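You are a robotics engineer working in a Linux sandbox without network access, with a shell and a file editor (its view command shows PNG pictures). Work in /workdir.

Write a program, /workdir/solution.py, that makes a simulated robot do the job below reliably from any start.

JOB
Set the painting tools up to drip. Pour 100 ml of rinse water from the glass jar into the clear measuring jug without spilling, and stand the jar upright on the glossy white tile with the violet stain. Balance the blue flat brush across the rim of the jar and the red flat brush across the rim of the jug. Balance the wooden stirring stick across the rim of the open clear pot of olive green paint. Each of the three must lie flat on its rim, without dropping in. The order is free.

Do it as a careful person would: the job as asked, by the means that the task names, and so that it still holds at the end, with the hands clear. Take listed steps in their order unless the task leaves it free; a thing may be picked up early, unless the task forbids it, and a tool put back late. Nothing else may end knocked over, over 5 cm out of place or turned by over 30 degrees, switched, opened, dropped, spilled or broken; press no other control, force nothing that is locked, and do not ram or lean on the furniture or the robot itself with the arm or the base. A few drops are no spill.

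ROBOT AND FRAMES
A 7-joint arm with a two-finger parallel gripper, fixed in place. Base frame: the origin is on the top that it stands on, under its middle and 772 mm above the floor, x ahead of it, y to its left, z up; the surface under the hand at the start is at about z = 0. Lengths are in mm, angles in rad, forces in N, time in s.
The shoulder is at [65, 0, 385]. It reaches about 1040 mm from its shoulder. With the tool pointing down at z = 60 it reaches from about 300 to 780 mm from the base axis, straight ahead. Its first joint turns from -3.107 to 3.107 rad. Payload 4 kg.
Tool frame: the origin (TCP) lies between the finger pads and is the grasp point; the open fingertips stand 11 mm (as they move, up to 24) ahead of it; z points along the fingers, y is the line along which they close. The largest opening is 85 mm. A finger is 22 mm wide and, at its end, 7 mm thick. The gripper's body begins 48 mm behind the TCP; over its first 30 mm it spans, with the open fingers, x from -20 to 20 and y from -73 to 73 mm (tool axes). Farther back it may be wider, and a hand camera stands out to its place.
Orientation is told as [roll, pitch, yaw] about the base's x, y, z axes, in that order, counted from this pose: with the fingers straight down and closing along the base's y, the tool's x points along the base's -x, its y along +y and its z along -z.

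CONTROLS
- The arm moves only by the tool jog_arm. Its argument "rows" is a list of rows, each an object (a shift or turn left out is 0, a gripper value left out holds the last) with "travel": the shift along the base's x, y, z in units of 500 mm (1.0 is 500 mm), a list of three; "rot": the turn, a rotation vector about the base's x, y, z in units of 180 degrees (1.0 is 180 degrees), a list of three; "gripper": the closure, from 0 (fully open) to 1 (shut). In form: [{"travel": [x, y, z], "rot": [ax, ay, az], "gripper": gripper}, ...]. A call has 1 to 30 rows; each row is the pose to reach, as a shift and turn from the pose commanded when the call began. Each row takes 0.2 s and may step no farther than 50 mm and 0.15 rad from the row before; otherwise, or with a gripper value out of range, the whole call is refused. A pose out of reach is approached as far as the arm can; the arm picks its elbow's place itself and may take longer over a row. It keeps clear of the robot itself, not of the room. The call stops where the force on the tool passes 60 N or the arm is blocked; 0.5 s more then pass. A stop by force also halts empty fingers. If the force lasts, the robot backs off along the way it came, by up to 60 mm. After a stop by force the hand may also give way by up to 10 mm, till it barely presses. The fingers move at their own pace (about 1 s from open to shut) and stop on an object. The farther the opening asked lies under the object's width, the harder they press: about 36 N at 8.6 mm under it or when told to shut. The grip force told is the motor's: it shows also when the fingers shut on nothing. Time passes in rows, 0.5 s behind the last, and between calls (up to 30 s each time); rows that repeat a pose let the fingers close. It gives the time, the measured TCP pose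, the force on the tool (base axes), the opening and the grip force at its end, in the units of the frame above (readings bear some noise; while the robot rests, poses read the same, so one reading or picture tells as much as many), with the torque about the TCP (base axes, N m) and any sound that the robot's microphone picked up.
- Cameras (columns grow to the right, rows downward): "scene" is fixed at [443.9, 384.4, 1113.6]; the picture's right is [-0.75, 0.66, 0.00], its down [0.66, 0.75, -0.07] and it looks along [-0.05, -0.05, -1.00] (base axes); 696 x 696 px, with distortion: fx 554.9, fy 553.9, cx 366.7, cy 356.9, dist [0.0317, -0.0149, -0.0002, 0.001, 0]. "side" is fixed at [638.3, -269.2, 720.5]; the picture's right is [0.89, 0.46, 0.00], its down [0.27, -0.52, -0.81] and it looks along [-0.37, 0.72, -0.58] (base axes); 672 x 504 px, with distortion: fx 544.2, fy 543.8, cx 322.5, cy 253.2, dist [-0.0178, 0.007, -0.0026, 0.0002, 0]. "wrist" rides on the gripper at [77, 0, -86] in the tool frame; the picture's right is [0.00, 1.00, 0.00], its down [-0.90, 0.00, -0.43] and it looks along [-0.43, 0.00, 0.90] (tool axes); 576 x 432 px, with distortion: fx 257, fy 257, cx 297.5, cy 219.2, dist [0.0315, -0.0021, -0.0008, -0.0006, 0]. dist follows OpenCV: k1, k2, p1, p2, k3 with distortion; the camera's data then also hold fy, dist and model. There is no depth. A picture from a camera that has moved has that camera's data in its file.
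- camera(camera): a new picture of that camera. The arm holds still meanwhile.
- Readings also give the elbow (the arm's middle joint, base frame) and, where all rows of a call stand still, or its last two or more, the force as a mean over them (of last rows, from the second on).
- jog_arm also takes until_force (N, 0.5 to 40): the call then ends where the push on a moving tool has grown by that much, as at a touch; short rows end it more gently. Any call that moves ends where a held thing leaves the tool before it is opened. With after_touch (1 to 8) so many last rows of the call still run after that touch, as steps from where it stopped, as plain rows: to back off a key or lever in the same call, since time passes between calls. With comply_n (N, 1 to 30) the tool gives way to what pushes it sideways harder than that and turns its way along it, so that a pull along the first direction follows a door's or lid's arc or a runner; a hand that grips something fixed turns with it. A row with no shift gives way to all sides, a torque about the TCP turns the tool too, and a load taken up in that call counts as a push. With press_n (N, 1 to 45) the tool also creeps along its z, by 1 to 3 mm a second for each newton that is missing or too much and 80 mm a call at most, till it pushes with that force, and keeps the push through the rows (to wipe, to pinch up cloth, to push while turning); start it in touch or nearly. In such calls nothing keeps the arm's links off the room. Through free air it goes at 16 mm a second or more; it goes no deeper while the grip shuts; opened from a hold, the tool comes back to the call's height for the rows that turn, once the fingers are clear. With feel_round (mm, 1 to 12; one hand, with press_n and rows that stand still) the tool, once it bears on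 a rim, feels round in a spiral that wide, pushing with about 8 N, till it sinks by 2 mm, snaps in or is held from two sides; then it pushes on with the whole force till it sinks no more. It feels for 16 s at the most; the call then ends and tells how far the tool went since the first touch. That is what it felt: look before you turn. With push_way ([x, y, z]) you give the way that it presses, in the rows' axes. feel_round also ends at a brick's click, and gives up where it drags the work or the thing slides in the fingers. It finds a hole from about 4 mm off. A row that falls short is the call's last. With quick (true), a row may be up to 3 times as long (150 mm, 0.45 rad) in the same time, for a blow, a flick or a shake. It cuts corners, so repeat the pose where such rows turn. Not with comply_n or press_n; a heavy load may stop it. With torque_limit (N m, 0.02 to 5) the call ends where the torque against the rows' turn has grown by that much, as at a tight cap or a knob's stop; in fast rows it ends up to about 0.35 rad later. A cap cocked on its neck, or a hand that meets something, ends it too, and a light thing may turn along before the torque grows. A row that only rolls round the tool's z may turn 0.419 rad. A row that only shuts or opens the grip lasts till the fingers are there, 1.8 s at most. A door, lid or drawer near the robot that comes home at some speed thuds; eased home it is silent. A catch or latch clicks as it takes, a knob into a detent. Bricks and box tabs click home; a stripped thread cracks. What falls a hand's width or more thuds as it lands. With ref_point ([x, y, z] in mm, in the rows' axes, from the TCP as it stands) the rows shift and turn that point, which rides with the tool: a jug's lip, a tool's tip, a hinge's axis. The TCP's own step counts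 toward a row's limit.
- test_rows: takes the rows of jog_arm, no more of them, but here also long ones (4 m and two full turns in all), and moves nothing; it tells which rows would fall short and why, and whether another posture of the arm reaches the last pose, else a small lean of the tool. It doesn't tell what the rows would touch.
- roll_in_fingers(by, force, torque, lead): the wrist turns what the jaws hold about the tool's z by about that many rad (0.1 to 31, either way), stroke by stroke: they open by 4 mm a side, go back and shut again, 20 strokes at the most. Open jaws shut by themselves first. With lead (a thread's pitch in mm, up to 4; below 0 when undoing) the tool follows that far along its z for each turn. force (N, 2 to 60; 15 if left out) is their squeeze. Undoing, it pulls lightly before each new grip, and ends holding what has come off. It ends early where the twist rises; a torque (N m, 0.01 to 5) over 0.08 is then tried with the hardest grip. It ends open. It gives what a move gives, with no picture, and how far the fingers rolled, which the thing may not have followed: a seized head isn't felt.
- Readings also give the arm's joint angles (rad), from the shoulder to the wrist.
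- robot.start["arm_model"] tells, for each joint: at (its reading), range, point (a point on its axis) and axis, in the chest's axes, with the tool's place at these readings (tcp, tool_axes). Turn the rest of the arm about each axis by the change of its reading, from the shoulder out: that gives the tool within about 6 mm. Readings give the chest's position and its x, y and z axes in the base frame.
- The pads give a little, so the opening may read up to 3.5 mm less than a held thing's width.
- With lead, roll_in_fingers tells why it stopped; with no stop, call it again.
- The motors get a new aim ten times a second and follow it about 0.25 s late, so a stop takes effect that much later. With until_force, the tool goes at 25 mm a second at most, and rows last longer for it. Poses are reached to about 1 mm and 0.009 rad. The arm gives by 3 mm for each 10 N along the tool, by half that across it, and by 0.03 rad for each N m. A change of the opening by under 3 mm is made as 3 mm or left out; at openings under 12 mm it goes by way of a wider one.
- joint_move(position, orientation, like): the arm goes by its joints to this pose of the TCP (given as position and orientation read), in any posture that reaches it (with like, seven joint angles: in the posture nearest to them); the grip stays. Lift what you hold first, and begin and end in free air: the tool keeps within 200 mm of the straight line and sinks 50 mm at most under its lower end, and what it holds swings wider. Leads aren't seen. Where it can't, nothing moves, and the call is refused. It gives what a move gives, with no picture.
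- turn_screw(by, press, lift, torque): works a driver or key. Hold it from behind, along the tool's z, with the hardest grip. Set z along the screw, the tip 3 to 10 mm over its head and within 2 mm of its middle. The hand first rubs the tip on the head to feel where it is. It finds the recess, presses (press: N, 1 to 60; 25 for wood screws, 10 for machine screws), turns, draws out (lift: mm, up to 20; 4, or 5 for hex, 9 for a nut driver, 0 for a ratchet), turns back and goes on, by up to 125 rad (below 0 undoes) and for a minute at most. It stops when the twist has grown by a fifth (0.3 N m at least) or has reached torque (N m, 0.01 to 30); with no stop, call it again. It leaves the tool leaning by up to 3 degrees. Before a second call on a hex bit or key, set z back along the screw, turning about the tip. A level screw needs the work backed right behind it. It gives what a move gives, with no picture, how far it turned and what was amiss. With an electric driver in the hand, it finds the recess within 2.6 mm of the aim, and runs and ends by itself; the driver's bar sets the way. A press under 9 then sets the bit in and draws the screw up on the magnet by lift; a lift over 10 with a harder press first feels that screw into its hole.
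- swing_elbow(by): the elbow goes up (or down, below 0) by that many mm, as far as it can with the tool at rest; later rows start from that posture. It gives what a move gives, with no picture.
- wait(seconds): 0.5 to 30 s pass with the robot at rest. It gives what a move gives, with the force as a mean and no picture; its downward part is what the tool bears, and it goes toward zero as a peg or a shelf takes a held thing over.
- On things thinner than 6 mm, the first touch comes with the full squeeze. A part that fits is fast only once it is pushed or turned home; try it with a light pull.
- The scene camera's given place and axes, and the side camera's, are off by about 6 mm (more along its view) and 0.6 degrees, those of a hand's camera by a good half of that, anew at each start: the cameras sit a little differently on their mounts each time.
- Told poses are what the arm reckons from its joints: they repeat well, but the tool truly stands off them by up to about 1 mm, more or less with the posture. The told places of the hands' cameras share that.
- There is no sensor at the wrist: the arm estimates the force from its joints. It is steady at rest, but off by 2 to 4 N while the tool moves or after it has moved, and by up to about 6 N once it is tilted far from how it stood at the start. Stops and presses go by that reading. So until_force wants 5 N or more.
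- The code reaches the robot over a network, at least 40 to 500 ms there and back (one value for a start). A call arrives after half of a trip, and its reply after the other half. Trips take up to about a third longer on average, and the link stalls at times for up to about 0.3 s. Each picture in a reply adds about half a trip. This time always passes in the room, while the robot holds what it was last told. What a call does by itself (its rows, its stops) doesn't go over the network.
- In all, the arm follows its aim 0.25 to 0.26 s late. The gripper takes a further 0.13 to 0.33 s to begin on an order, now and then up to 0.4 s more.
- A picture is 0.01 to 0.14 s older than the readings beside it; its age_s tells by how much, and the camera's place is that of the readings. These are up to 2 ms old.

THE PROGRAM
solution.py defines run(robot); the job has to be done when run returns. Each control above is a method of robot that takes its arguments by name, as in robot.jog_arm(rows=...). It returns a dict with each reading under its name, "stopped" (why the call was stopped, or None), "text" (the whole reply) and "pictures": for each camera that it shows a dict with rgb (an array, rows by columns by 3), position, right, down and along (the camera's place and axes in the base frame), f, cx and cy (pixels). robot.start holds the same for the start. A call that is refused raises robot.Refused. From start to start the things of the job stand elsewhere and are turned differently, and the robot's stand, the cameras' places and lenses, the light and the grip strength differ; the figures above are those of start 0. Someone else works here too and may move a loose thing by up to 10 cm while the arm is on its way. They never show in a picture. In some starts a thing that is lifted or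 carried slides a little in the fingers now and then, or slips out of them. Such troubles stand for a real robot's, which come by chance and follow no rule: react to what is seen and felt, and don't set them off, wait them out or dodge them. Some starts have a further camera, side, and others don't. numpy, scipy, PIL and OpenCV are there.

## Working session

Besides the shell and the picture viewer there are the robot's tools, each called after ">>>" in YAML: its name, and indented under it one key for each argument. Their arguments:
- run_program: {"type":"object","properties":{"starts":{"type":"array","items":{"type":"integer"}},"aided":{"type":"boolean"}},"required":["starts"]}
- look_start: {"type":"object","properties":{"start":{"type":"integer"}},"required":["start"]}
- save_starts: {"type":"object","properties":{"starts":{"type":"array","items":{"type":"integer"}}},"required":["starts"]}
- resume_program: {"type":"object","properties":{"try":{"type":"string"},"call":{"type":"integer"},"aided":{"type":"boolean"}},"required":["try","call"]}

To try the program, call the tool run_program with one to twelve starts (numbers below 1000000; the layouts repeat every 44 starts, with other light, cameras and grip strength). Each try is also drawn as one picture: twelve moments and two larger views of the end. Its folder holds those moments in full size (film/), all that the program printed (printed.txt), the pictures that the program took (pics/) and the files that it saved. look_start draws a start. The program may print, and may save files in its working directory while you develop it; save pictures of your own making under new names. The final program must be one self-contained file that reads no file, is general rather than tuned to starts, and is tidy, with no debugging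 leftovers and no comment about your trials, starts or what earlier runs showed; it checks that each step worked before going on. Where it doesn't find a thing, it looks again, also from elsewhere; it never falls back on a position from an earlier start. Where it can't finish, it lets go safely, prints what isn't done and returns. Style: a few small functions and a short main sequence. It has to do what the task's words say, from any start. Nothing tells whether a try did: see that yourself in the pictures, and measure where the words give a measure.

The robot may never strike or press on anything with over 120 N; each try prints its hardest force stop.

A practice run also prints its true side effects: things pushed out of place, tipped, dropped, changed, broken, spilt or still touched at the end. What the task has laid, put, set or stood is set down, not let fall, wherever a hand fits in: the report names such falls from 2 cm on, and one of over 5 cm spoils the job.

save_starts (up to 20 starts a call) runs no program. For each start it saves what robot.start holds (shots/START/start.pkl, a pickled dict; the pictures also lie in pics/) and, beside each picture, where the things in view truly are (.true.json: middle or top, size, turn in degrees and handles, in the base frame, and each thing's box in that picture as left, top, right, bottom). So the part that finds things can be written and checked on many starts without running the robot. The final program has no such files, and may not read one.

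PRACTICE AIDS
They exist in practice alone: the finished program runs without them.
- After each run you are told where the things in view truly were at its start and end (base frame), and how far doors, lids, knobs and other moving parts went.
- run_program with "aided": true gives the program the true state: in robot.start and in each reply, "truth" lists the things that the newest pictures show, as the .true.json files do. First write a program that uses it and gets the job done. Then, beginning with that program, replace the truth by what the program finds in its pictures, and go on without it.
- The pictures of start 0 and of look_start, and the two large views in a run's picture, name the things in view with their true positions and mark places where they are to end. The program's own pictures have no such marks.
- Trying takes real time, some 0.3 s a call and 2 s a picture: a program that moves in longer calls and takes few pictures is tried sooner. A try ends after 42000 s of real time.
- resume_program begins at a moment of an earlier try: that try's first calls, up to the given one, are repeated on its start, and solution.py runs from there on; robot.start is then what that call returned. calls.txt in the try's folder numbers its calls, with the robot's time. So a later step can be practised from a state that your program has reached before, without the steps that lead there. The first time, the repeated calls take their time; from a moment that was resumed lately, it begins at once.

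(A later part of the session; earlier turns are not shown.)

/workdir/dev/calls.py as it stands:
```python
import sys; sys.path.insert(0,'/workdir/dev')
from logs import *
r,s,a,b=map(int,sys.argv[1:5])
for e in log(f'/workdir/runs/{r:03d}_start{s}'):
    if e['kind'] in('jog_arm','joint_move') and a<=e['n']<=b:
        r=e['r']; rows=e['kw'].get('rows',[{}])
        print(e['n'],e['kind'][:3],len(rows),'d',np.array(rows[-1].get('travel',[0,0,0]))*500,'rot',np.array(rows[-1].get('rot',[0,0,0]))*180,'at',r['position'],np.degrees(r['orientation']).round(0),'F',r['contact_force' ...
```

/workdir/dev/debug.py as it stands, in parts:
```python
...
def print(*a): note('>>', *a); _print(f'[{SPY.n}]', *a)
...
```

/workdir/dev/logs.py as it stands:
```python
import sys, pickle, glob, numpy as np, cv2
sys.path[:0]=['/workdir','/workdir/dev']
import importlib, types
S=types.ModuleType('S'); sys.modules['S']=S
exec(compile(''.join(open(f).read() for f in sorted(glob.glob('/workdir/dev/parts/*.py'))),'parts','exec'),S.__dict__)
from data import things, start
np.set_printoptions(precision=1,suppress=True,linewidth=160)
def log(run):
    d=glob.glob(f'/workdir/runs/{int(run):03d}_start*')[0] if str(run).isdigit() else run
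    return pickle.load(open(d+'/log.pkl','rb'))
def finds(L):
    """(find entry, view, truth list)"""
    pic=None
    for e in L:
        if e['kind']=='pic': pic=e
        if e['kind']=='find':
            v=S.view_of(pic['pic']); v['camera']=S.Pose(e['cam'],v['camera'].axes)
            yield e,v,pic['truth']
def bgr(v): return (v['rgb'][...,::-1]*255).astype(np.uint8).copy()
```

>>> run_program:
  starts: [198,196,183,177,211,210,215,200,188,218,178,193]

```text
start 198: the program ran to its end; ended at 496 s after 301 calls; force stops 0; side effects: none; picture: runs/018_start198/film.png
truly, at the start (base frame, mm): rinse jar middle [614.0, 465.0, 50.0], turned -151.0 degrees; measuring jug middle [419.0, 283.0, 73.0], turned -146.0 degrees; mixing tile middle [815.0, 642.0, 4.0], turned 114.0 degrees; flat brush middle [499.0, 622.0, 8.0], turned -132.0 degrees; stirring stick middle [304.0, 530.0, 2.0], turned 135.0 degrees; pot of olive paint middle [409.0, 491.0, 27.0], turned 139.0 degrees; flat brush middle [456.0, 651.0, 8.0], turned -137.0 degrees; canvas middle [209.0, 400.0, 9.0], turned 42.0 degrees; pouring medium pump middle [57.0, 690.0, 200.0], slid to -0.0 (shut 0.0, open 13.0)
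truly, at the end (base frame, mm): rinse jar middle [794.0, 626.0, 58.0], turned -136.0 degrees; measuring jug middle [419.0, 283.0, 73.0], turned -146.0 degrees; mixing tile middle [815.0, 642.0, 4.0], turned 114.0 degrees; flat brush middle [802.0, 633.0, 115.0], turned -134.0 degrees; stirring stick middle [410.0, 491.0, 56.0], turned 135.0 degrees; pot of olive paint middle [409.0, 491.0, 27.0], turned 139.0 degrees; flat brush middle [433.0, 296.0, 151.0], turned -106.0 degrees; canvas middle [209.0, 400.0, 9.0], turned 42.0 degrees; canvas middle [81.0, 272.0, 9.0], turned 47.0 degrees
truly, parts that move: pouring medium pump slides from 0 (shut) to 13 (open) mm: -0 at the start, -0 to -0 on the way, -0 at the end; speed dial turns from 0 (shut) to 120 (open) degrees: 0 at the start, 0 to 0 on the way, 0 at the end; spin painter lid turns from 0 (shut) to 98 (open) degrees: -0 at the start, -0 to -0 on the way, -0 at the end; spin platter turns from 0 (shut) to 360 (open) degrees: -0 at the start, -0 to -0 on the way, -0 at the end; heat switch turns from 8 (shut) to -8 (open) degrees: 8 at the start, 8 to 8 on the way, 8 at the end
[107] poured 99 ml
[301] done
[301] real 5827 s, cpu 90 s

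start 196: the program ran to its end; ended at 563 s after 312 calls; force stops 0; side effects: none; picture: runs/018_start196/film.png
truly, at the start (base frame, mm): rinse jar middle [671.0, 199.0, 50.0], turned -159.0 degrees; measuring jug middle [969.0, 121.0, 73.0], turned -172.0 degrees; mixing tile middle [281.0, 119.0, 4.0], turned 21.0 degrees; flat brush middle [407.0, -37.0, 8.0], turned 3.0 degrees; stirring stick middle [732.0, 56.0, 2.0], turned 165.0 degrees; pot of olive paint middle [541.0, 40.0, 27.0], turned -179.0 degrees; flat brush middle [417.0, -88.0, 8.0], turned -2.0 degrees
truly, at the end (base frame, mm): rinse jar middle [281.0, 119.0, 58.0], turned 62.0 degrees; measuring jug middle [969.0, 121.0, 73.0], turned -172.0 degrees; mixing tile middle [281.0, 119.0, 4.0], turned 21.0 degrees; flat brush middle [267.0, 121.0, 115.0], turned -16.0 degrees; stirring stick middle [540.0, 39.0, 56.0], turned 150.0 degrees; pot of olive paint middle [541.0, 40.0, 27.0], turned -179.0 degrees; flat brush middle [990.0, 125.0, 151.0], turned -180.0 degrees; canvas middle [950.0, -85.0, 9.0], turned -178.0 degrees; canvas middle [770.0, -85.0, 9.0], turned 177.0 degrees; pot of red paint middle [950.0, -225.0, 27.0], turned 172.0 degrees
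truly, parts that move: heat switch turns from 8 (shut) to -8 (open) degrees: 8 at the start, 8 to 8 on the way, 8 at the end; speed dial turns from 0 (shut) to 120 (open) degrees: 0 at the start, 0 to 0 on the way, 0 at the end; pouring medium pump slides from 0 (shut) to 13 (open) mm: -0 at the start, -0 to -0 on the way, -0 at the end; spin painter lid turns from 0 (shut) to 98 (open) degrees: -0 at the start, -0 to -0 on the way, -0 at the end; spin platter turns from 0 (shut) to 360 (open) degrees: -0 at the start, -0 to -0 on the way, -0 at the end; dial turns from 0 (shut) to 355 (open) degrees: 0 at the start, 0 to 0 on the way, 0 at the end; drying cabinet door turns from 0 (shut) to 115 (open) degrees: 0 at the start, 0 to 0 on the way, 0 at the end
[116] poured 101 ml
[312] done
[312] real 2087 s, cpu 84 s

start 183: the program ran to its end; ended at 588 s after 313 calls; force stops 0; side effects: none; picture: runs/018_start183/film.png
truly, at the start (base frame, mm): rinse jar middle [416.0, 602.0, 50.0], turned 151.0 degrees; measuring jug middle [622.0, 681.0, 73.0], turned 30.0 degrees; mixing tile middle [146.0, 323.0, 4.0], turned -154.0 degrees; flat brush middle [314.0, 191.0, 8.0], turned 48.0 degrees; stirring stick middle [509.0, 283.0, 2.0], turned -45.0 degrees; pot of olive paint middle [375.0, 453.0, 27.0], turned -34.0 degrees; flat brush middle [357.0, 162.0, 8.0], turned 43.0 degrees
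truly, at the end (base frame, mm): rinse jar middle [147.0, 319.0, 58.0], turned -119.0 degrees; measuring jug middle [622.0, 681.0, 73.0], turned 30.0 degrees; mixing tile middle [146.0, 323.0, 4.0], turned -154.0 degrees; flat brush middle [135.0, 314.0, 115.0], turned 15.0 degrees; stirring stick middle [374.0, 454.0, 56.0], turned -45.0 degrees; pot of olive paint middle [375.0, 453.0, 27.0], turned -34.0 degrees; flat brush middle [618.0, 677.0, 151.0], turned -150.0 degrees; canvas middle [732.0, 541.0, 9.0], turned -133.0 degrees; canvas middle [604.0, 414.0, 9.0], turned -138.0 degrees; pot of red paint middle [831.0, 442.0, 27.0], turned -143.0 degrees; pot of yellow paint middle [778.0, 375.0, 27.0], turned -143.0 degrees; pot of pink paint middle [714.0, 318.0, 27.0], turned -143.0 degrees
truly, parts that move: speed dial turns from 0 (shut) to 120 (open) degrees: 0 at the start, 0 to 0 on the way, 0 at the end; heat switch turns from 8 (shut) to -8 (open) degrees: 8 at the start, 8 to 8 on the way, 8 at the end; pouring medium pump slides from 0 (shut) to 13 (open) mm: -0 at the start, -0 to -0 on the way, -0 at the end; spin painter lid turns from 0 (shut) to 98 (open) degrees: -0 at the start, -0 to -0 on the way, -0 at the end; spin platter turns from 0 (shut) to 360 (open) degrees: -0 at the start, -0 to -0 on the way, -0 at the end; dial turns from 0 (shut) to 355 (open) degrees: 0 at the start, 0 to 0 on the way, 0 at the end
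[110] poured 103 ml
[313] done
[313] real 6994 s, cpu 90 s

start 177: the program ran to its end; ended at 551 s after 317 calls; force stops 0; side effects: none; picture: runs/018_start177/film.png
truly, at the start (base frame, mm): rinse jar middle [406.0, 470.0, 50.0], turned -85.0 degrees; measuring jug middle [562.0, 804.0, 73.0], turned 86.0 degrees; mixing tile middle [95.0, 286.0, 4.0], turned -140.0 degrees; flat brush middle [314.0, 262.0, 8.0], turned 48.0 degrees; stirring stick middle [509.0, 354.0, 2.0], turned -45.0 degrees; pot of olive paint middle [322.0, 591.0, 27.0], turned 133.0 degrees; flat brush middle [357.0, 233.0, 8.0], turned 43.0 degrees
truly, at the end (base frame, mm): rinse jar middle [96.0, 286.0, 58.0], turned 19.0 degrees; measuring jug middle [562.0, 804.0, 73.0], turned 86.0 degrees; mixing tile middle [95.0, 286.0, 4.0], turned -140.0 degrees; flat brush middle [107.0, 290.0, 115.0], turned -149.0 degrees; stirring stick middle [323.0, 593.0, 56.0], turned -60.0 degrees; pot of olive paint middle [322.0, 591.0, 27.0], turned 133.0 degrees; flat brush middle [567.0, 796.0, 152.0], turned -135.0 degrees; canvas middle [732.0, 612.0, 9.0], turned -133.0 degrees; canvas middle [604.0, 484.0, 9.0], turned -138.0 degrees
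truly, parts that move: heat switch turns from 8 (shut) to -8 (open) degrees: 8 at the start, 8 to 8 on the way, 8 at the end; speed dial turns from 0 (shut) to 120 (open) degrees: 0 at the start, 0 to 0 on the way, 0 at the end; pouring medium pump slides from 0 (shut) to 13 (open) mm: -0 at the start, -0 to -0 on the way, -0 at the end; spin painter lid turns from 0 (shut) to 98 (open) degrees: -0 at the start, -0 to -0 on the way, -0 at the end; spin platter turns from 0 (shut) to 360 (open) degrees: -0 at the start, -0 to -0 on the way, -0 at the end; drying cabinet door turns from 0 (shut) to 115 (open) degrees: 0 at the start, 0 to 0 on the way, 0 at the end
[114] poured 99 ml
[317] done
[317] real 6276 s, cpu 87 s

start 211: the program ran to its end; ended at 573 s after 319 calls; force stops 0; side effects: none; picture: runs/018_start211/film.png
truly, at the start (base frame, mm): rinse jar middle [195.0, -380.0, 50.0], turned -44.0 degrees; measuring jug middle [225.0, -927.0, 73.0], turned 177.0 degrees; mixing tile middle [226.0, -176.0, 4.0], turned -170.0 degrees; flat brush middle [63.0, -407.0, 8.0], turned -87.0 degrees; stirring stick middle [-16.0, -622.0, 2.0], turned -163.0 degrees; pot of olive paint middle [309.0, -666.0, 27.0], turned 58.0 degrees; flat brush middle [12.0, -417.0, 8.0], turned -92.0 degrees; speed dial middle [-79.0, -300.0, 81.0], turned to 0.0 degrees (shut 0.0, open 120.0)
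truly, at the end (base frame, mm): rinse jar middle [224.0, -178.0, 58.0], turned -19.0 degrees; measuring jug middle [225.0, -927.0, 73.0], turned 177.0 degrees; mixing tile middle [226.0, -176.0, 4.0], turned -170.0 degrees; flat brush middle [235.0, -179.0, 115.0], turned 178.0 degrees; stirring stick middle [307.0, -665.0, 56.0], turned 165.0 degrees; pot of olive paint middle [309.0, -666.0, 27.0], turned 58.0 degrees; flat brush middle [239.0, -931.0, 151.0], turned 92.0 degrees; canvas middle [15.0, -770.0, 9.0], turned 87.0 degrees; canvas middle [15.0, -950.0, 9.0], turned 92.0 degrees
truly, parts that move: speed dial turns from 0 (shut) to 120 (open) degrees: 0 at the start, 0 to 0 on the way, 0 at the end; spin painter lid turns from 0 (shut) to 98 (open) degrees: -0 at the start, -0 to -0 on the way, -0 at the end; spin platter turns from 0 (shut) to 360 (open) degrees: -0 at the start, -0 to -0 on the way, 0 at the end; pouring medium pump slides from 0 (shut) to 13 (open) mm: -0 at the start, -0 to -0 on the way, -0 at the end; dial turns from 0 (shut) to 355 (open) degrees: 0 at the start, 0 to 0 on the way, 0 at the end; drying cabinet door turns from 0 (shut) to 115 (open) degrees: 0 at the start, 0 to 0 on the way, 0 at the end
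[112] poured 98 ml
[319] done
[319] real 6700 s, cpu 87 s

start 210: the program ran to its end; ended at 583 s after 328 calls; force stops 0; side effects: none; picture: runs/018_start210/film.png
truly, at the start (base frame, mm): rinse jar middle [552.0, 342.0, 50.0], turned 107.0 degrees; measuring jug middle [295.0, 248.0, 73.0], turned 53.0 degrees; mixing tile middle [810.0, 626.0, 4.0], turned 140.0 degrees; flat brush middle [499.0, 622.0, 8.0], turned -132.0 degrees; stirring stick middle [395.0, 350.0, 2.0], turned -47.0 degrees; pot of olive paint middle [403.0, 444.0, 27.0], turned -83.0 degrees; flat brush middle [456.0, 651.0, 8.0], turned -137.0 degrees
truly, at the end (base frame, mm): rinse jar middle [791.0, 608.0, 58.0], turned 83.0 degrees; measuring jug middle [295.0, 248.0, 73.0], turned 53.0 degrees; mixing tile middle [810.0, 626.0, 4.0], turned 140.0 degrees; flat brush middle [802.0, 616.0, 115.0], turned -135.0 degrees; stirring stick middle [403.0, 445.0, 56.0], turned -45.0 degrees; pot of olive paint middle [403.0, 444.0, 27.0], turned -83.0 degrees; flat brush middle [293.0, 239.0, 152.0], turned -164.0 degrees; canvas middle [209.0, 399.0, 9.0], turned 42.0 degrees; canvas middle [81.0, 272.0, 9.0], turned 47.0 degrees
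truly, parts that move: speed dial turns from 0 (shut) to 120 (open) degrees: 0 at the start, 0 to 0 on the way, 0 at the end; pouring medium pump slides from 0 (shut) to 13 (open) mm: -0 at the start, -0 to -0 on the way, -0 at the end; spin painter lid turns from 0 (shut) to 98 (open) degrees: -0 at the start, -0 to -0 on the way, -0 at the end; spin platter turns from 0 (shut) to 360 (open) degrees: -0 at the start, -0 to -0 on the way, -0 at the end; heat switch turns from 8 (shut) to -8 (open) degrees: 8 at the start, 8 to 8 on the way, 8 at the end
[110] poured 100 ml
[328] done
[328] real 6712 s, cpu 90 s

start 215: the program ran to its end; ended at 924 s after 523 calls; force stops 0; side effects: none; picture: runs/018_start215/film.png
truly, at the start (base frame, mm): rinse jar middle [577.0, 443.0, 50.0], turned 113.0 degrees; measuring jug middle [254.0, 271.0, 73.0], turned 45.0 degrees; mixing tile middle [685.0, 723.0, 4.0], turned -60.0 degrees; flat brush middle [464.0, 657.0, 8.0], turned -132.0 degrees; stirring stick middle [248.0, 543.0, 2.0], turned 113.0 degrees; pot of olive paint middle [430.0, 506.0, 27.0], turned -140.0 degrees; flat brush middle [421.0, 687.0, 8.0], turned -137.0 degrees; canvas middle [173.0, 435.0, 9.0], turned 42.0 degrees; pouring medium pump middle [21.0, 725.0, 200.0], slid to -0.0 (shut 0.0, open 13.0); pot of pink paint middle [64.0, 530.0, 27.0], turned 37.0 degrees; mixing cup middle [120.0, 594.0, 27.0], turned 45.0 degrees
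truly, at the end (base frame, mm): rinse jar middle [671.0, 708.0, 58.0], turned 123.0 degrees; measuring jug middle [254.0, 271.0, 73.0], turned 45.0 degrees; mixing tile middle [685.0, 723.0, 4.0], turned -60.0 degrees; flat brush middle [680.0, 714.0, 115.0], turned -136.0 degrees; stirring stick middle [430.0, 506.0, 56.0], turned 105.0 degrees; pot of olive paint middle [430.0, 506.0, 27.0], turned -140.0 degrees; flat brush middle [240.0, 263.0, 151.0], turned -16.0 degrees; canvas middle [173.0, 435.0, 9.0], turned 42.0 degrees; canvas middle [46.0, 308.0, 9.0], turned 47.0 degrees
truly, parts that move: pouring medium pump slides from 0 (shut) to 13 (open) mm: -0 at the start, -0 to -0 on the way, -0 at the end; speed dial turns from 0 (shut) to 120 (open) degrees: 0 at the start, 0 to 0 on the way, 0 at the end; spin painter lid turns from 0 (shut) to 98 (open) degrees: -0 at the start, -0 to -0 on the way, -0 at the end; spin platter turns from 0 (shut) to 360 (open) degrees: -0 at the start, -0 to -0 on the way, -0 at the end; heat switch turns from 8 (shut) to -8 (open) degrees: 8 at the start, 8 to 8 on the way, 8 at the end; drying cabinet door turns from 0 (shut) to 115 (open) degrees: 0 at the start, 0 to 0 on the way, 0 at the end
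[157] pour: too little water has run out
[234] pour: too little water has run out
[315] pour: too little water has run out
[523] not done: 100 ml in the jug
[523] real 5556 s, cpu 204 s

start 200: the program ran to its end; ended at 529 s after 337 calls; force stops 0; side effects: none; picture: runs/018_start200/film.png
truly, at the start (base frame, mm): rinse jar middle [495.0, 325.0, 50.0], turned -38.0 degrees; measuring jug middle [314.0, 135.0, 73.0], turned -2.0 degrees; mixing tile middle [742.0, 662.0, 4.0], turned 152.0 degrees; flat brush middle [464.0, 587.0, 8.0], turned -132.0 degrees; stirring stick middle [269.0, 495.0, 2.0], turned 135.0 degrees; pot of olive paint middle [380.0, 433.0, 27.0], turned 119.0 degrees; flat brush middle [420.0, 616.0, 8.0], turned -137.0 degrees; pouring medium pump middle [21.0, 655.0, 200.0], slid to -0.0 (shut 0.0, open 13.0); canvas middle [173.0, 364.0, 9.0], turned 42.0 degrees; mixing cup middle [120.0, 523.0, 27.0], turned 45.0 degrees; pot of pink paint middle [64.0, 460.0, 27.0], turned 37.0 degrees; mixing cup middle [170.0, 594.0, 27.0], turned 45.0 degrees; pot of yellow paint middle [0.0, 403.0, 27.0], turned 37.0 degrees; pot lid middle [-53.0, 477.0, 50.0], turned 45.0 degrees
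truly, at the end (base frame, mm): rinse jar middle [731.0, 649.0, 58.0], turned -76.0 degrees; measuring jug middle [314.0, 135.0, 73.0], turned -2.0 degrees; mixing tile middle [742.0, 662.0, 4.0], turned 152.0 degrees; flat brush middle [740.0, 656.0, 115.0], turned -135.0 degrees; stirring stick middle [381.0, 436.0, 56.0], turned 135.0 degrees; pot of olive paint middle [380.0, 433.0, 27.0], turned 119.0 degrees; flat brush middle [299.0, 140.0, 151.0], turned -45.0 degrees; canvas middle [170.0, 361.0, 9.0], turned 42.0 degrees; canvas middle [46.0, 237.0, 9.0], turned 47.0 degrees
truly, parts that move: pouring medium pump slides from 0 (shut) to 13 (open) mm: -0 at the start, -0 to -0 on the way, -0 at the end; speed dial turns from 0 (shut) to 120 (open) degrees: 0 at the start, 0 to 0 on the way, 0 at the end; spin painter lid turns from 0 (shut) to 98 (open) degrees: -0 at the start, -0 to -0 on the way, -0 at the end; spin platter turns from 0 (shut) to 360 (open) degrees: -0 at the start, -0 to -0 on the way, -0 at the end; heat switch turns from 8 (shut) to -8 (open) degrees: 8 at the start, 8 to 8 on the way, 8 at the end; drying cabinet door turns from 0 (shut) to 115 (open) degrees: 0 at the start, 0 to 0 on the way, 0 at the end
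[108] poured 100 ml
[215] balance: the fingers have missed the stick
[337] done
[337] real 2084 s, cpu 90 s

start 188: the program ran to its end; ended at 524 s after 308 calls; force stops 0; side effects: none; picture: runs/018_start188/film.png
truly, at the start (base frame, mm): rinse jar middle [565.0, 473.0, 50.0], turned -114.0 degrees; measuring jug middle [294.0, 239.0, 73.0], turned -107.0 degrees; mixing tile middle [683.0, 703.0, 4.0], turned -60.0 degrees; flat brush middle [464.0, 657.0, 8.0], turned -132.0 degrees; stirring stick middle [313.0, 559.0, 2.0], turned 137.0 degrees; pot of olive paint middle [371.0, 428.0, 27.0], turned 153.0 degrees; flat brush middle [421.0, 687.0, 8.0], turned -137.0 degrees; pouring medium pump middle [21.0, 725.0, 200.0], slid to -0.0 (shut 0.0, open 13.0); pot of pink paint middle [64.0, 530.0, 27.0], turned 37.0 degrees; canvas middle [173.0, 435.0, 9.0], turned 42.0 degrees; pot of yellow paint middle [0.0, 474.0, 27.0], turned 37.0 degrees; pot lid middle [-53.0, 548.0, 50.0], turned 45.0 degrees; mixing cup middle [120.0, 594.0, 27.0], turned 45.0 degrees; pot of red paint middle [-53.0, 407.0, 27.0], turned 37.0 degrees; canvas middle [46.0, 308.0, 9.0], turned 47.0 degrees; pot of white paint middle [-53.0, 548.0, 27.0], turned 45.0 degrees
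truly, at the end (base frame, mm): rinse jar middle [672.0, 690.0, 58.0], turned -108.0 degrees; measuring jug middle [294.0, 239.0, 73.0], turned -107.0 degrees; mixing tile middle [683.0, 703.0, 4.0], turned -60.0 degrees; flat brush middle [680.0, 696.0, 115.0], turned -135.0 degrees; stirring stick middle [372.0, 427.0, 56.0], turned 135.0 degrees; pot of olive paint middle [371.0, 428.0, 27.0], turned 153.0 degrees; flat brush middle [303.0, 247.0, 152.0], turned 134.0 degrees; canvas middle [173.0, 435.0, 9.0], turned 42.0 degrees; canvas middle [46.0, 308.0, 9.0], turned 47.0 degrees
truly, parts that move: pouring medium pump slides from 0 (shut) to 13 (open) mm: -0 at the start, -0 to -0 on the way, -0 at the end; speed dial turns from 0 (shut) to 120 (open) degrees: 0 at the start, 0 to 0 on the way, 0 at the end; spin painter lid turns from 0 (shut) to 98 (open) degrees: -0 at the start, -0 to -0 on the way, -0 at the end; spin platter turns from 0 (shut) to 360 (open) degrees: -0 at the start, -0 to -0 on the way, -0 at the end; heat switch turns from 8 (shut) to -8 (open) degrees: 8 at the start, 8 to 8 on the way, 8 at the end; drying cabinet door turns from 0 (shut) to 115 (open) degrees: 0 at the start, 0 to 0 on the way, 0 at the end
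[102] poured 102 ml
[308] done
[308] real 6257 s, cpu 92 s

start 218: the program ran to its end; ended at 456 s after 305 calls; force stops 0; side effects: none; picture: runs/018_start218/film.png
truly, at the start (base frame, mm): rinse jar middle [473.0, 388.0, 50.0], turned -141.0 degrees; measuring jug middle [369.0, 260.0, 73.0], turned 50.0 degrees; mixing tile middle [723.0, 599.0, 4.0], turned 33.0 degrees; flat brush middle [464.0, 657.0, 8.0], turned -132.0 degrees; stirring stick middle [269.0, 566.0, 2.0], turned 135.0 degrees; pot of olive paint middle [392.0, 501.0, 27.0], turned -61.0 degrees; flat brush middle [421.0, 687.0, 8.0], turned -137.0 degrees
truly, at the end (base frame, mm): rinse jar middle [718.0, 595.0, 58.0], turned -52.0 degrees; measuring jug middle [369.0, 260.0, 73.0], turned 50.0 degrees; mixing tile middle [723.0, 599.0, 4.0], turned 33.0 degrees; flat brush middle [730.0, 601.0, 115.0], turned -136.0 degrees; stirring stick middle [391.0, 501.0, 56.0], turned 135.0 degrees; pot of olive paint middle [392.0, 501.0, 27.0], turned -61.0 degrees; flat brush middle [358.0, 255.0, 151.0], turned -75.0 degrees; canvas middle [173.0, 435.0, 9.0], turned 42.0 degrees; canvas middle [46.0, 308.0, 9.0], turned 47.0 degrees
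truly, parts that move: speed dial turns from 0 (shut) to 120 (open) degrees: 0 at the start, 0 to 0 on the way, 0 at the end; pouring medium pump slides from 0 (shut) to 13 (open) mm: -0 at the start, -0 to -0 on the way, -0 at the end; spin painter lid turns from 0 (shut) to 98 (open) degrees: -0 at the start, -0 to -0 on the way, -0 at the end; spin platter turns from 0 (shut) to 360 (open) degrees: -0 at the start, -0 to -0 on the way, -0 at the end; heat switch turns from 8 (shut) to -8 (open) degrees: 8 at the start, 8 to 8 on the way, 8 at the end
[101] poured 98 ml
[305] done
[305] real 5716 s, cpu 90 s

start 178: the program ran to its end; ended at 430 s after 292 calls; force stops 0; side effects: none; picture: runs/018_start178/film.png
truly, at the start (base frame, mm): rinse jar middle [533.0, 450.0, 50.0], turned 118.0 degrees; measuring jug middle [382.0, 311.0, 73.0], turned 24.0 degrees; mixing tile middle [628.0, 566.0, 4.0], turned -50.0 degrees; flat brush middle [464.0, 657.0, 8.0], turned -132.0 degrees; stirring stick middle [269.0, 566.0, 2.0], turned 135.0 degrees; pot of olive paint middle [441.0, 534.0, 27.0], turned 132.0 degrees; flat brush middle [421.0, 687.0, 8.0], turned -137.0 degrees
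truly, at the end (base frame, mm): rinse jar middle [625.0, 574.0, 58.0], turned 165.0 degrees; measuring jug middle [382.0, 311.0, 73.0], turned 24.0 degrees; mixing tile middle [628.0, 566.0, 4.0], turned -50.0 degrees; flat brush middle [633.0, 584.0, 115.0], turned -135.0 degrees; stirring stick middle [443.0, 536.0, 56.0], turned 135.0 degrees; pot of olive paint middle [441.0, 534.0, 27.0], turned 132.0 degrees; flat brush middle [374.0, 308.0, 151.0], turned -121.0 degrees; canvas middle [173.0, 435.0, 9.0], turned 42.0 degrees; canvas middle [46.0, 308.0, 9.0], turned 47.0 degrees; pot of pink paint middle [64.0, 530.0, 27.0], turned 37.0 degrees; mixing cup middle [120.0, 594.0, 27.0], turned 45.0 degrees
truly, parts that move: speed dial turns from 0 (shut) to 120 (open) degrees: 0 at the start, 0 to 0 on the way, 0 at the end; pouring medium pump slides from 0 (shut) to 13 (open) mm: -0 at the start, -0 to -0 on the way, -0 at the end; spin painter lid turns from 0 (shut) to 98 (open) degrees: -0 at the start, -0 to -0 on the way, -0 at the end; spin platter turns from 0 (shut) to 360 (open) degrees: -0 at the start, -0 to -0 on the way, -0 at the end
[103] poured 102 ml
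[292] done
[292] real 1840 s, cpu 86 s

start 193: the program ran to its end; ended at 1081 s after 573 calls; force stops 3, the hardest at 69 N; side effects: stir stick lies in olive pot, not on its rim; rinse jar is still touched; picture: runs/018_start193/film.png
truly, at the start (base frame, mm): rinse jar middle [467.0, 328.0, 50.0], turned 35.0 degrees; measuring jug middle [270.0, 183.0, 73.0], turned 36.0 degrees; mixing tile middle [685.0, 554.0, 4.0], turned -180.0 degrees; flat brush middle [499.0, 622.0, 8.0], turned -132.0 degrees; stirring stick middle [304.0, 530.0, 2.0], turned 135.0 degrees; pot of olive paint middle [470.0, 486.0, 27.0], turned 119.0 degrees; flat brush middle [456.0, 651.0, 8.0], turned -137.0 degrees
truly, at the end (base frame, mm): rinse jar middle [544.0, 385.0, 249.0], turned -6.0 degrees; measuring jug middle [270.0, 183.0, 73.0], turned 36.0 degrees; mixing tile middle [685.0, 554.0, 4.0], turned -180.0 degrees; flat brush middle [499.0, 622.0, 8.0], turned -132.0 degrees; stirring stick middle [304.0, 530.0, 2.0], turned 135.0 degrees; pot of olive paint middle [470.0, 486.0, 27.0], turned 119.0 degrees; flat brush middle [456.0, 651.0, 8.0], turned -137.0 degrees; canvas middle [209.0, 399.0, 9.0], turned 42.0 degrees
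truly, parts that move: speed dial turns from 0 (shut) to 120 (open) degrees: 0 at the start, 0 to 0 on the way, 0 at the end; pouring medium pump slides from 0 (shut) to 13 (open) mm: -0 at the start, -0 to -0 on the way, -0 at the end; spin painter lid turns from 0 (shut) to 98 (open) degrees: -0 at the start, -0 to -0 on the way, -0 at the end; spin platter turns from 0 (shut) to 360 (open) degrees: -0 at the start, -0 to -0 on the way, 0 at the end
[132] poured 99 ml
[141] stand_jar: stopped in row 20: the force on the tool passed its limit at 66 N (the readings are from after the stop); the commanded pose is now the measured one
[155] stand_jar: stopped in row 19: the force on the tool passed its limit at 69 N (the readings are from after the stop); the commanded pose is now the measured one
[169] stand_jar: stopped in row 19: the force on the tool passed its limit at 67 N (the readings are from after the stop); the commanded pose is now the measured one
[178] put_back: the jar has not touched down
[185] put_back: the jar has not touched down
[192] put_back: the jar has not touched down
[248] balance: the jar is not found
[304] balance: the jar is not found
[360] balance: the jar is not found
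[367] put_back: the jar has not touched down
[374] put_back: the jar has not touched down
[381] put_back: the jar has not touched down
[405] balance: the jar has not touched down
[429] balance: the jar has not touched down
[453] balance: the jar has not touched down
[460] put_back: the jar has not touched down
[467] put_back: the jar has not touched down
[474] put_back: the jar has not touched down
[498] balance: the jar has not touched down
[522] balance: the jar has not touched down
[546] balance: the jar has not touched down
[553] put_back: the jar has not touched down
[560] put_back: the jar has not touched down
[567] put_back: the jar has not touched down
[573] not done: the jar on the tile, the blue brush across the jar, the stick across the pot, the red brush across the jug
[573] real 5522 s, cpu 103 s
```

```bash
cd /workdir; grep -v "^ *\[[0-9]*\] jog" runs/018_start215/trace.txt | sed -n '14,36p' | cut -c1-150; grep -c "has_slid True" runs/018_start215/trace.txt;  grep "has_slid False" runs/018_start215/trace.txt; echo -----; sed -n '14,60p' runs/018_start193/trace.txt | cut -c1-150; python dev/calls.py 18 193 127 146 | cut -c1-210
```

```text
[43 94s] find jug 1.72 sight 60 [244.1 262.4   0. ] h-135 off 2
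[43 94s] find pot 2.36 <genexpr> 15 [418.1 508.4   0. ] h53 off 0
[43 94s] find pot 1.96 <genexpr> 15 [430.1 508.4   0. ] h53 off 12
[43 94s] find pot 2.34 <genexpr> 15 [433.1 510.4   0. ] h53 off 15
[49 108s] find pot 2.36 sight 60 [430.1 507.4   0. ] h53 off 12
[49 108s] find stick 1.65 <genexpr> 15 [237.1 545.4   0. ] h113 off 1
[49 108s] find stick 0.93 <genexpr> 15 [249.1 544.4   0. ] h112 off 13
[49 108s] find stick 1.48 <genexpr> 15 [253.1 548.4   0. ] h113 off 17
[54 119s] find stick 1.65 sight 60 [248.1 544.4   0. ] h112 off 12
[54 119s] find red 1.45 <genexpr> 15 [410.1 687.4   0. ] h-137 off 1
[54 119s] find red 0.46 <genexpr> 15 [429.1 677.4   0. ] h-105 off 22
[54 119s] find red 1.44 <genexpr> 15 [426.1 688.4   0. ] h-136 off 16
[60 130s] find red 1.60 sight 60 [420.1 686.4   0. ] h-137 off 10
[60 130s] find blue 1.60 <genexpr> 15 [453.1 658.4   0. ] h-132 off 15
[60 130s] find blue 0.82 <genexpr> 15 [465.1 655.4   0. ] h-135 off 6
[60 130s] find blue 1.60 <genexpr> 15 [468.1 660.4   0. ] h-132 off 0
[65 136s] find blue 1.67 sight 60 [464.1 657.4   0. ] h-132 off 5
[65 136s] find tile 2.63 <genexpr> 15 [672.1 722.4   0. ] h29 off 0
[65 136s] find tile 0.10 <genexpr> 15 [672.1 720.4   0. ] h35 off 2
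[65 136s] find tile 1.54 <genexpr> 15 [678.1 726.4   0. ] h36 off 7
[70 144s] find tile 2.44 sight 60 [685.1 725.4   0. ] h30 off 13
[70 144s] find stain 4.17 <genexpr> 40 [677.1 732.4   0. ] h30 off 11
[76 150s] find jar 1.38 sight 130 [576.1 444.4   0. ] h53 off 1
0
[100 188s] has_slid False
[114 217s] has_slid False
[128 247s] has_slid False
[142 276s] has_slid False
[156 304s] has_slid False
[173 336s] has_slid False
[187 365s] has_slid False
[201 395s] has_slid False
[219 430s] has_slid False
[233 461s] has_slid False
[250 495s] has_slid False
[272 539s] has_slid False
[286 569s] has_slid False
[300 599s] has_slid False
[314 630s] has_slid False
-----
[41 108s] find pot 1.86 <genexpr> 15 [474.8 493.6   0. ] h47 off 8
[41 108s] find pot 2.23 <genexpr> 15 [472.8 487.6   0. ] h47 off 1
[47 123s] find pot 2.35 sight 60 [471.8 486.6   0. ] h47 off 0
[47 123s] find stick 1.63 <genexpr> 15 [315.8 542.6   0. ] h135 off 0
[47 123s] find stick 1.21 <genexpr> 15 [305.8 538.6   0. ] h135 off 11
[47 123s] find stick 1.47 <genexpr> 15 [303.8 531.6   0. ] h135 off 16
[52 134s] find stick 1.59 sight 60 [305.8 530.6   0. ] h135 off 16
[52 134s] find red 1.48 <genexpr> 15 [467.8 660.6   0. ] h-137 off 0
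[52 134s] find red 0.00 <genexpr> 15 [440.8 633.6   0. ] h41 off 38
[52 134s] find red 1.37 <genexpr> 15 [455.8 652.6   0. ] h-136 off 14
[57 143s] find red 1.59 sight 60 [456.8 649.6   0. ] h-136 off 16
[57 143s] find blue 1.61 <genexpr> 15 [512.8 632.6   0. ] h-132 off 14
[57 143s] find blue 0.00 <genexpr> 15 [474.8 597.6   0. ] h49 off 38
[57 143s] find blue 1.52 <genexpr> 15 [500.8 625.6   0. ] h-132 off 1
[62 151s] find blue 1.66 sight 60 [500.8 621.6   0. ] h-132 off 3
[62 151s] find tile 1.68 <genexpr> 15 [ 91.8 284.6   0. ] h47 off 0
[62 151s] find tile 1.28 <genexpr> 15 [ 76.8 277.6   0. ] h48 off 17
[62 151s] find tile 1.52 <genexpr> 15 [ 71.8 264.6   0. ] h47 off 28
[68 168s] find tile 1.29 sight 60 [ 81.8 274.6   0. ] h47 off 14
[68 168s] find stain 0.00 <genexpr> 40 [ 29.8 222.6   0. ] h47 off 74
[68 168s] find stain 0.00 <genexpr> 40 [120.8 315.6   0. ] h47 off 57
[68 168s] find stain 0.00 <genexpr> 40 [ 51.8 248.6   0. ] h47 off 40
[68 168s] find stain 0.00 <genexpr> 40 [ 37.8 274.6   0. ] h47 off 44
[73 174s] find tile 1.16 sight 60 [ 78.8 275.6   0. ] h47 off 16
[73 174s] find stain 0.00 <genexpr> 40 [127.8 272.6   0. ] h47 off 49
[73 174s] find stain 0.00 <genexpr> 40 [ 98.8 249.6   0. ] h47 off 33
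[73 174s] find stain 0.00 <genexpr> 40 [ 46.8 240.6   0. ] h47 off 47
[73 174s] find stain 0.00 <genexpr> 40 [ 49.8 276.6   0. ] h47 off 29
[73 174s] find tile 2.01 <genexpr> 15 [220.8 410.6   0. ] h42 off 1
[73 174s] find tile 1.17 <genexpr> 15 [203.8 407.6   0. ] h42 off 16
[73 174s] find tile 1.46 <genexpr> 15 [204.8 393.6   0. ] h42 off 23
[79 185s] find tile 1.41 sight 60 [209.8 399.6   0. ] h42 off 15
[79 185s] find stain 0.00 <genexpr> 40 [202.8 351.6   0. ] h42 off 49
[79 185s] find stain 0.00 <genexpr> 40 [225.8 371.6   0. ] h42 off 32
[79 185s] find stain 0.00 <genexpr> 40 [176.8 351.6   0. ] h42 off 58
[79 185s] find stain 0.00 <genexpr> 40 [176.8 387.6   0. ] h42 off 35
[85 195s] find tile 1.29 sight 60 [204.8 401.6   0. ] h42 off 17
[85 195s] find stain 0.00 <genexpr> 40 [221.8 399.6   0. ] h42 off 17
[85 195s] find stain 0.00 <genexpr> 40 [247.8 429.6   0. ] h42 off 51
[85 195s] find stain 0.00 <genexpr> 40 [221.8 354.6   0. ] h42 off 50
[85 195s] find stain 0.00 <genexpr> 40 [171.8 387.6   0. ] h42 off 36
[85 195s] find tile 1.58 <genexpr> 15 [294.8 824.6   0. ] h53 off 2
[85 195s] find tile 0.00 <genexpr> 15 [266.8 795.6   0. ] h9 off 38
[85 195s] find tile 0.50 <genexpr> 15 [268.8 828.6   0. ] h51 off 26
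[91 209s] find tile 1.72 sight 25 [271.8 827.6   0. ] h38 off 23
[91 209s] find stain 5.08 <genexpr> 40 [272.8 827.6   0. ] h38 off 1
[96 217s] find tile 1.43 sight 60 [254.8 828.6   0. ] h72 off 39
128 jog 24 d [-0.4  0.5  2.5] rot [-7.5 -6.6  0. ] at [245.0, 193.7, 241.6] [  9.  20. 122.] F [-1.7, 0.1, -3.3] q [ 1.8  0.6  1.1  2.1 -0.3  1.  -1.6] el [  3. 234. 730.]  
130 jog 21 d [279.3 210.6   8.8] rot [  2.5 -41.7 101. ] at [523.4, 403.9, 249.8] [  -0.   55. -140.] F [2.2, -2.0, -3.0] q [ 1.2  0.7  0.7  2.2  0.4 -0.7 -0.7] el [174. 256. 698.]  
134 jog 12 d [-312.7  240.1   -0.1] rot [-26.1  15.8  35. ] at [211.6, 644.4, 249.7] [   0.   25. -103.] F [2.3, -0.6, -3.4] q [ 1.   0.8 -0.6  1.5  0.7  0.6 -0.5] el [217. 246. 688.]  
138 jog 5 d [43.8 89.2  0.4] rot [29.1 -7.3 -1.7] at [255.1, 733.5, 250.1] [   0.   55. -105.] F [2.0, -1.4, -4.8] q [ 1.6  0.9  0.5  1.7  0.6 -0.4 -0.9] el [ 61. 319. 659.]  
141 jog 20 d [  23.6   88.3 -122.8] rot [-0.  0. -0.] at [280.4, 831.3, 216.3] [  -0.   58. -105.] F [1.8, -2.8, -0.1] q [ 1.8  1.3  1.   1.3  0.9 -0.6 -1.6] el [ -6. 396. 512.] stopped in row 20: the force on 
143 jog 12 d [-25.2 -97.8  34.1] rot [-3.3  0.7 -0.2] at [255.1, 733.8, 248.1] [  -0.   55. -105.] F [1.1, -0.4, -5.3] q [ 1.9  1.1  1.1  1.7  0.9 -0.7 -1.5] el [-49. 356. 580.]  
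146 jog 1 d [ -7.2 -22.3   0. ] rot [-0.   0.   0.1] at [248.5, 711.2, 248.8] [  -0.   55. -105.] F [2.5, -0.6, -4.1] q [ 1.5  0.8  0.3  1.7  0.4 -0.4 -0.6] el [ 80. 304. 675.]  
```

View /workdir/runs/018_start193/film.png

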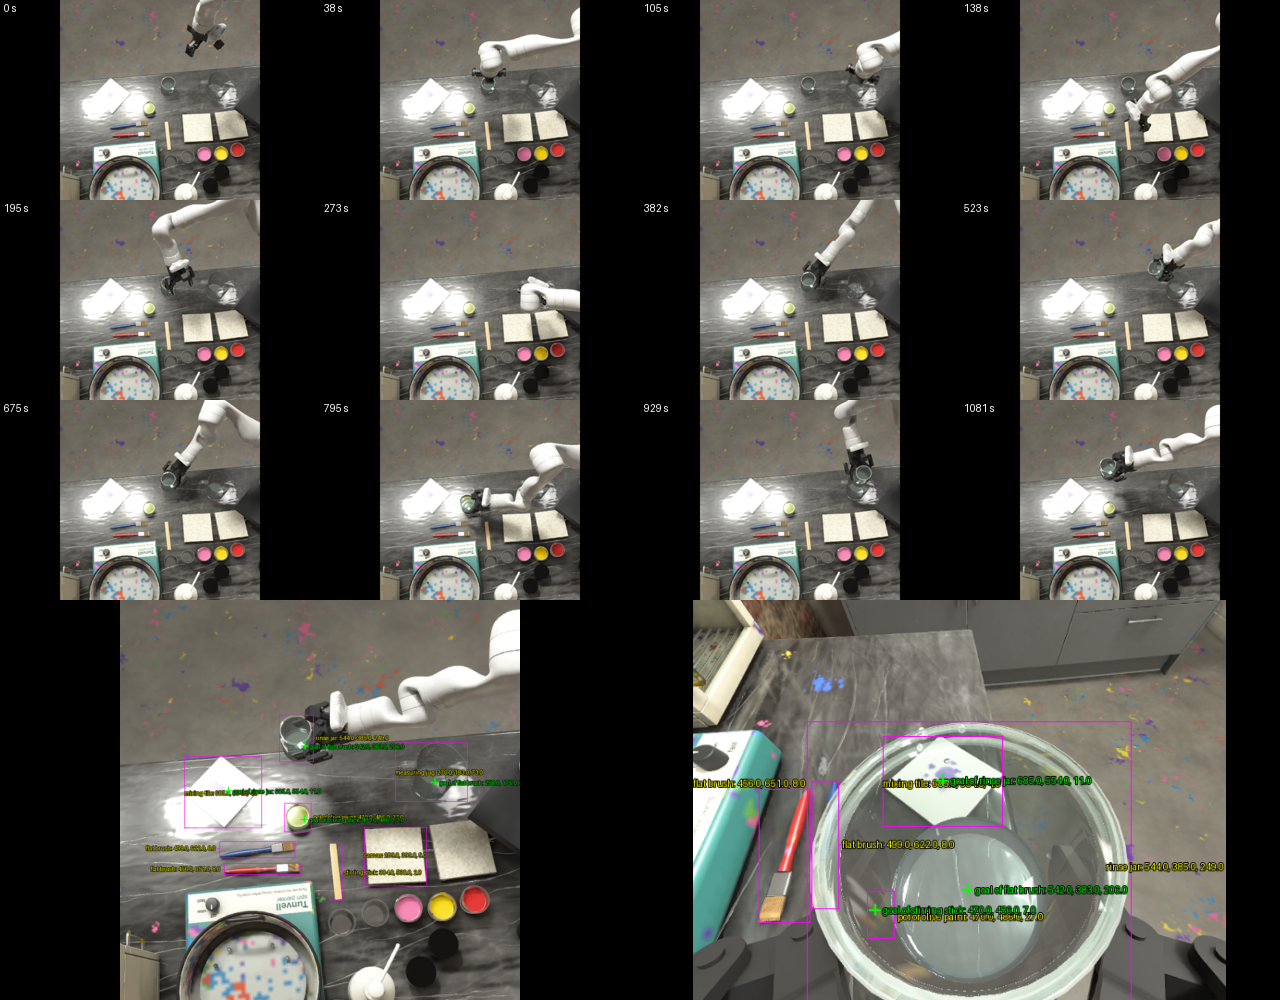

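```bash
cd /workdir; grep "gauge\|pour_once\|enter jug" runs/018_start215/trace.txt | head -14| cut -c1-150; grep "gauge" runs/018_start215/trace.txt | awk '{printf "%s ",$5}'; echo; sed -n '60,75p' runs/018_start193/trace.txt | cut -c1-150; cd dev; python - <<'E'
from logs import *
L=log('/workdir/runs/018_start193'); P={e['n']:e['pic']['rgb'][...,::-1] for e in L if e['kind']=='pic'}
k=sorted(P); print(k[:25])
r=lambda im:cv2.resize(im,(int(im.shape[1]*432/im.shape[0]),432))
a=np.hstack([r(P[k[0]]),P[k[1]],P[k[2]]]); b=np.hstack([P[91],P[96],P[137] if 137 in P else P[136]])[:,:a.shape[1]]
cv2.imwrite('/tmp/a.png',np.vstack([a,b]))
L=log('/workdir/runs/018_start215'); P=[e for e in L if e['kind']=='pic' and 80<e['n']<=135]
print([e['n'] for e in P])
cv2.imwrite('/tmp/b.png',np.hstack([e['pic']['rgb'][120:432,140:460,::-1] for e in P if e['n'] in (91,100,105,119,133)]))
E
```

```text
[91 172s] gauge water 52.6 grip [-3.8 -0.6 72.1] az-0 pitch35 roll0 exact pitch 35.00 roll 0.00
[97 185s] enter jug -> [255.2 243.5 235.4] az-165 pitch78 roll-12 q[ 0.   0.7 -1.2  2.   0.6  1.1  0.7]
[101 195s] pour_once amount 100.0 water 52.6 end 87.4
[105 201s] gauge water -3.5 grip [-4.3 -0.5 72. ] az-0 pitch35 roll-0 exact pitch 35.00 roll -0.00
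[111 214s] enter jug -> [254.5 244.1 236.2] az-168 pitch78 roll-12 q[-0.1  0.9 -1.5  2.   0.7  1.3  0.5]
[115 224s] pour_once amount 43.9 water -3.5 end 86.7
[119 231s] gauge water 11.6 grip [-4.2 -1.  72.2] az-0 pitch35 roll0 exact pitch 35.00 roll 0.00
[125 244s] enter jug -> [254.8 244.6 236. ] az-167 pitch78 roll-12 q[ 1.2  0.4  0.6  2.   2.8 -1.  -1.4]
[129 254s] pour_once amount 59.0 water 11.6 end 86.9
[133 260s] gauge water 0.4 grip [-4.1 -0.7 72.2] az-0 pitch35 roll0 exact pitch 35.00 roll 0.00
[139 272s] enter jug -> [254.5 244.5 236.1] az-168 pitch78 roll-12 q[ 1.6  0.5  1.1  2.   2.6 -1.1 -1.1]
[143 282s] pour_once amount 47.9 water 0.4 end 86.8
[147 289s] gauge water 1.6 grip [-4.2 -0.9 72.4] az-0 pitch35 roll0 exact pitch 35.00 roll 0.00
[153 301s] enter jug -> [254.6 244.7 236.2] az-168 pitch78 roll-12 q[ 1.7  0.7  1.3  2.   2.4 -1.3 -1. ]
52.6 -3.5 11.6 0.4 1.6 -2.9 2.9 0.2 11.1 5.1 2.3 7.0 8.0 3.4 -0.8 
[96 217s] find tile 1.43 sight 60 [254.8 828.6   0. ] h72 off 39
[103 227s] find jar 1.45 sight 130 [468.8 328.6   0. ] h47 off 2
[107 240s] enter jar -> [468.3 324.6  72. ] az84 pitch35 roll0 q[ 0.3  0.9  0.2  2.1  1.5 -1.1 -0.3]
[110 243s] find jar 1.41 in_place 110 [468.8 327.6   0. ] h47 off 1
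[113 251s] close jar gap 77.9 grip [-4.  0. 72.] az0 pitch35 roll0 q[ 0.3  1.1  0.2  2.   1.3 -1.1 -0.1]
[118 259s] gauge water 219.7 grip [-4.5  0.7 72.1] az0 pitch35 roll-0 exact pitch 35.00 roll -0.00
[122 269s] find jug 1.18 sight 130 [259.8 173.6   0. ] h-141 off 2
[124 274s] enter jug -> [244.8 193.6 241.2] az-84 pitch69 roll9 q[ 1.9  0.6  1.2  2.1 -0.2  1.1 -1.6]
[127 277s] find jug 0.96 in_place 110 [259.8 174.6   0. ] h-143 off 1
[127 277s] has_slid False
[128 286s] pour_once amount 100.0 water 219.7 end 71.3
[132 294s] gauge water 120.3 grip [-4.4  0.5 72.4] az-0 pitch35 roll-0 exact pitch 35.00 roll -0.00
>> poured 99 ml
[136 301s] find tile 1.64 sight 130 [287.8 853.6   0. ] h87 off 41
   [139] swing_elbow stopped None [255.0, 733.3, 250.2] [2.4, -1.2, -4.0]
   [141] jog_arm stopped stopped in row 20: the force on the tool pass [280.4, 831.3, 216.3] [1.8, -2.8, -0.1]
[2, 7, 12, 17, 23, 29, 35, 41, 47, 52, 57, 62, 68, 73, 79, 85, 91, 96, 103, 110, 118, 122, 127, 132, 136]
[83, 91, 95, 100, 105, 109, 114, 119, 123, 128, 133]
```

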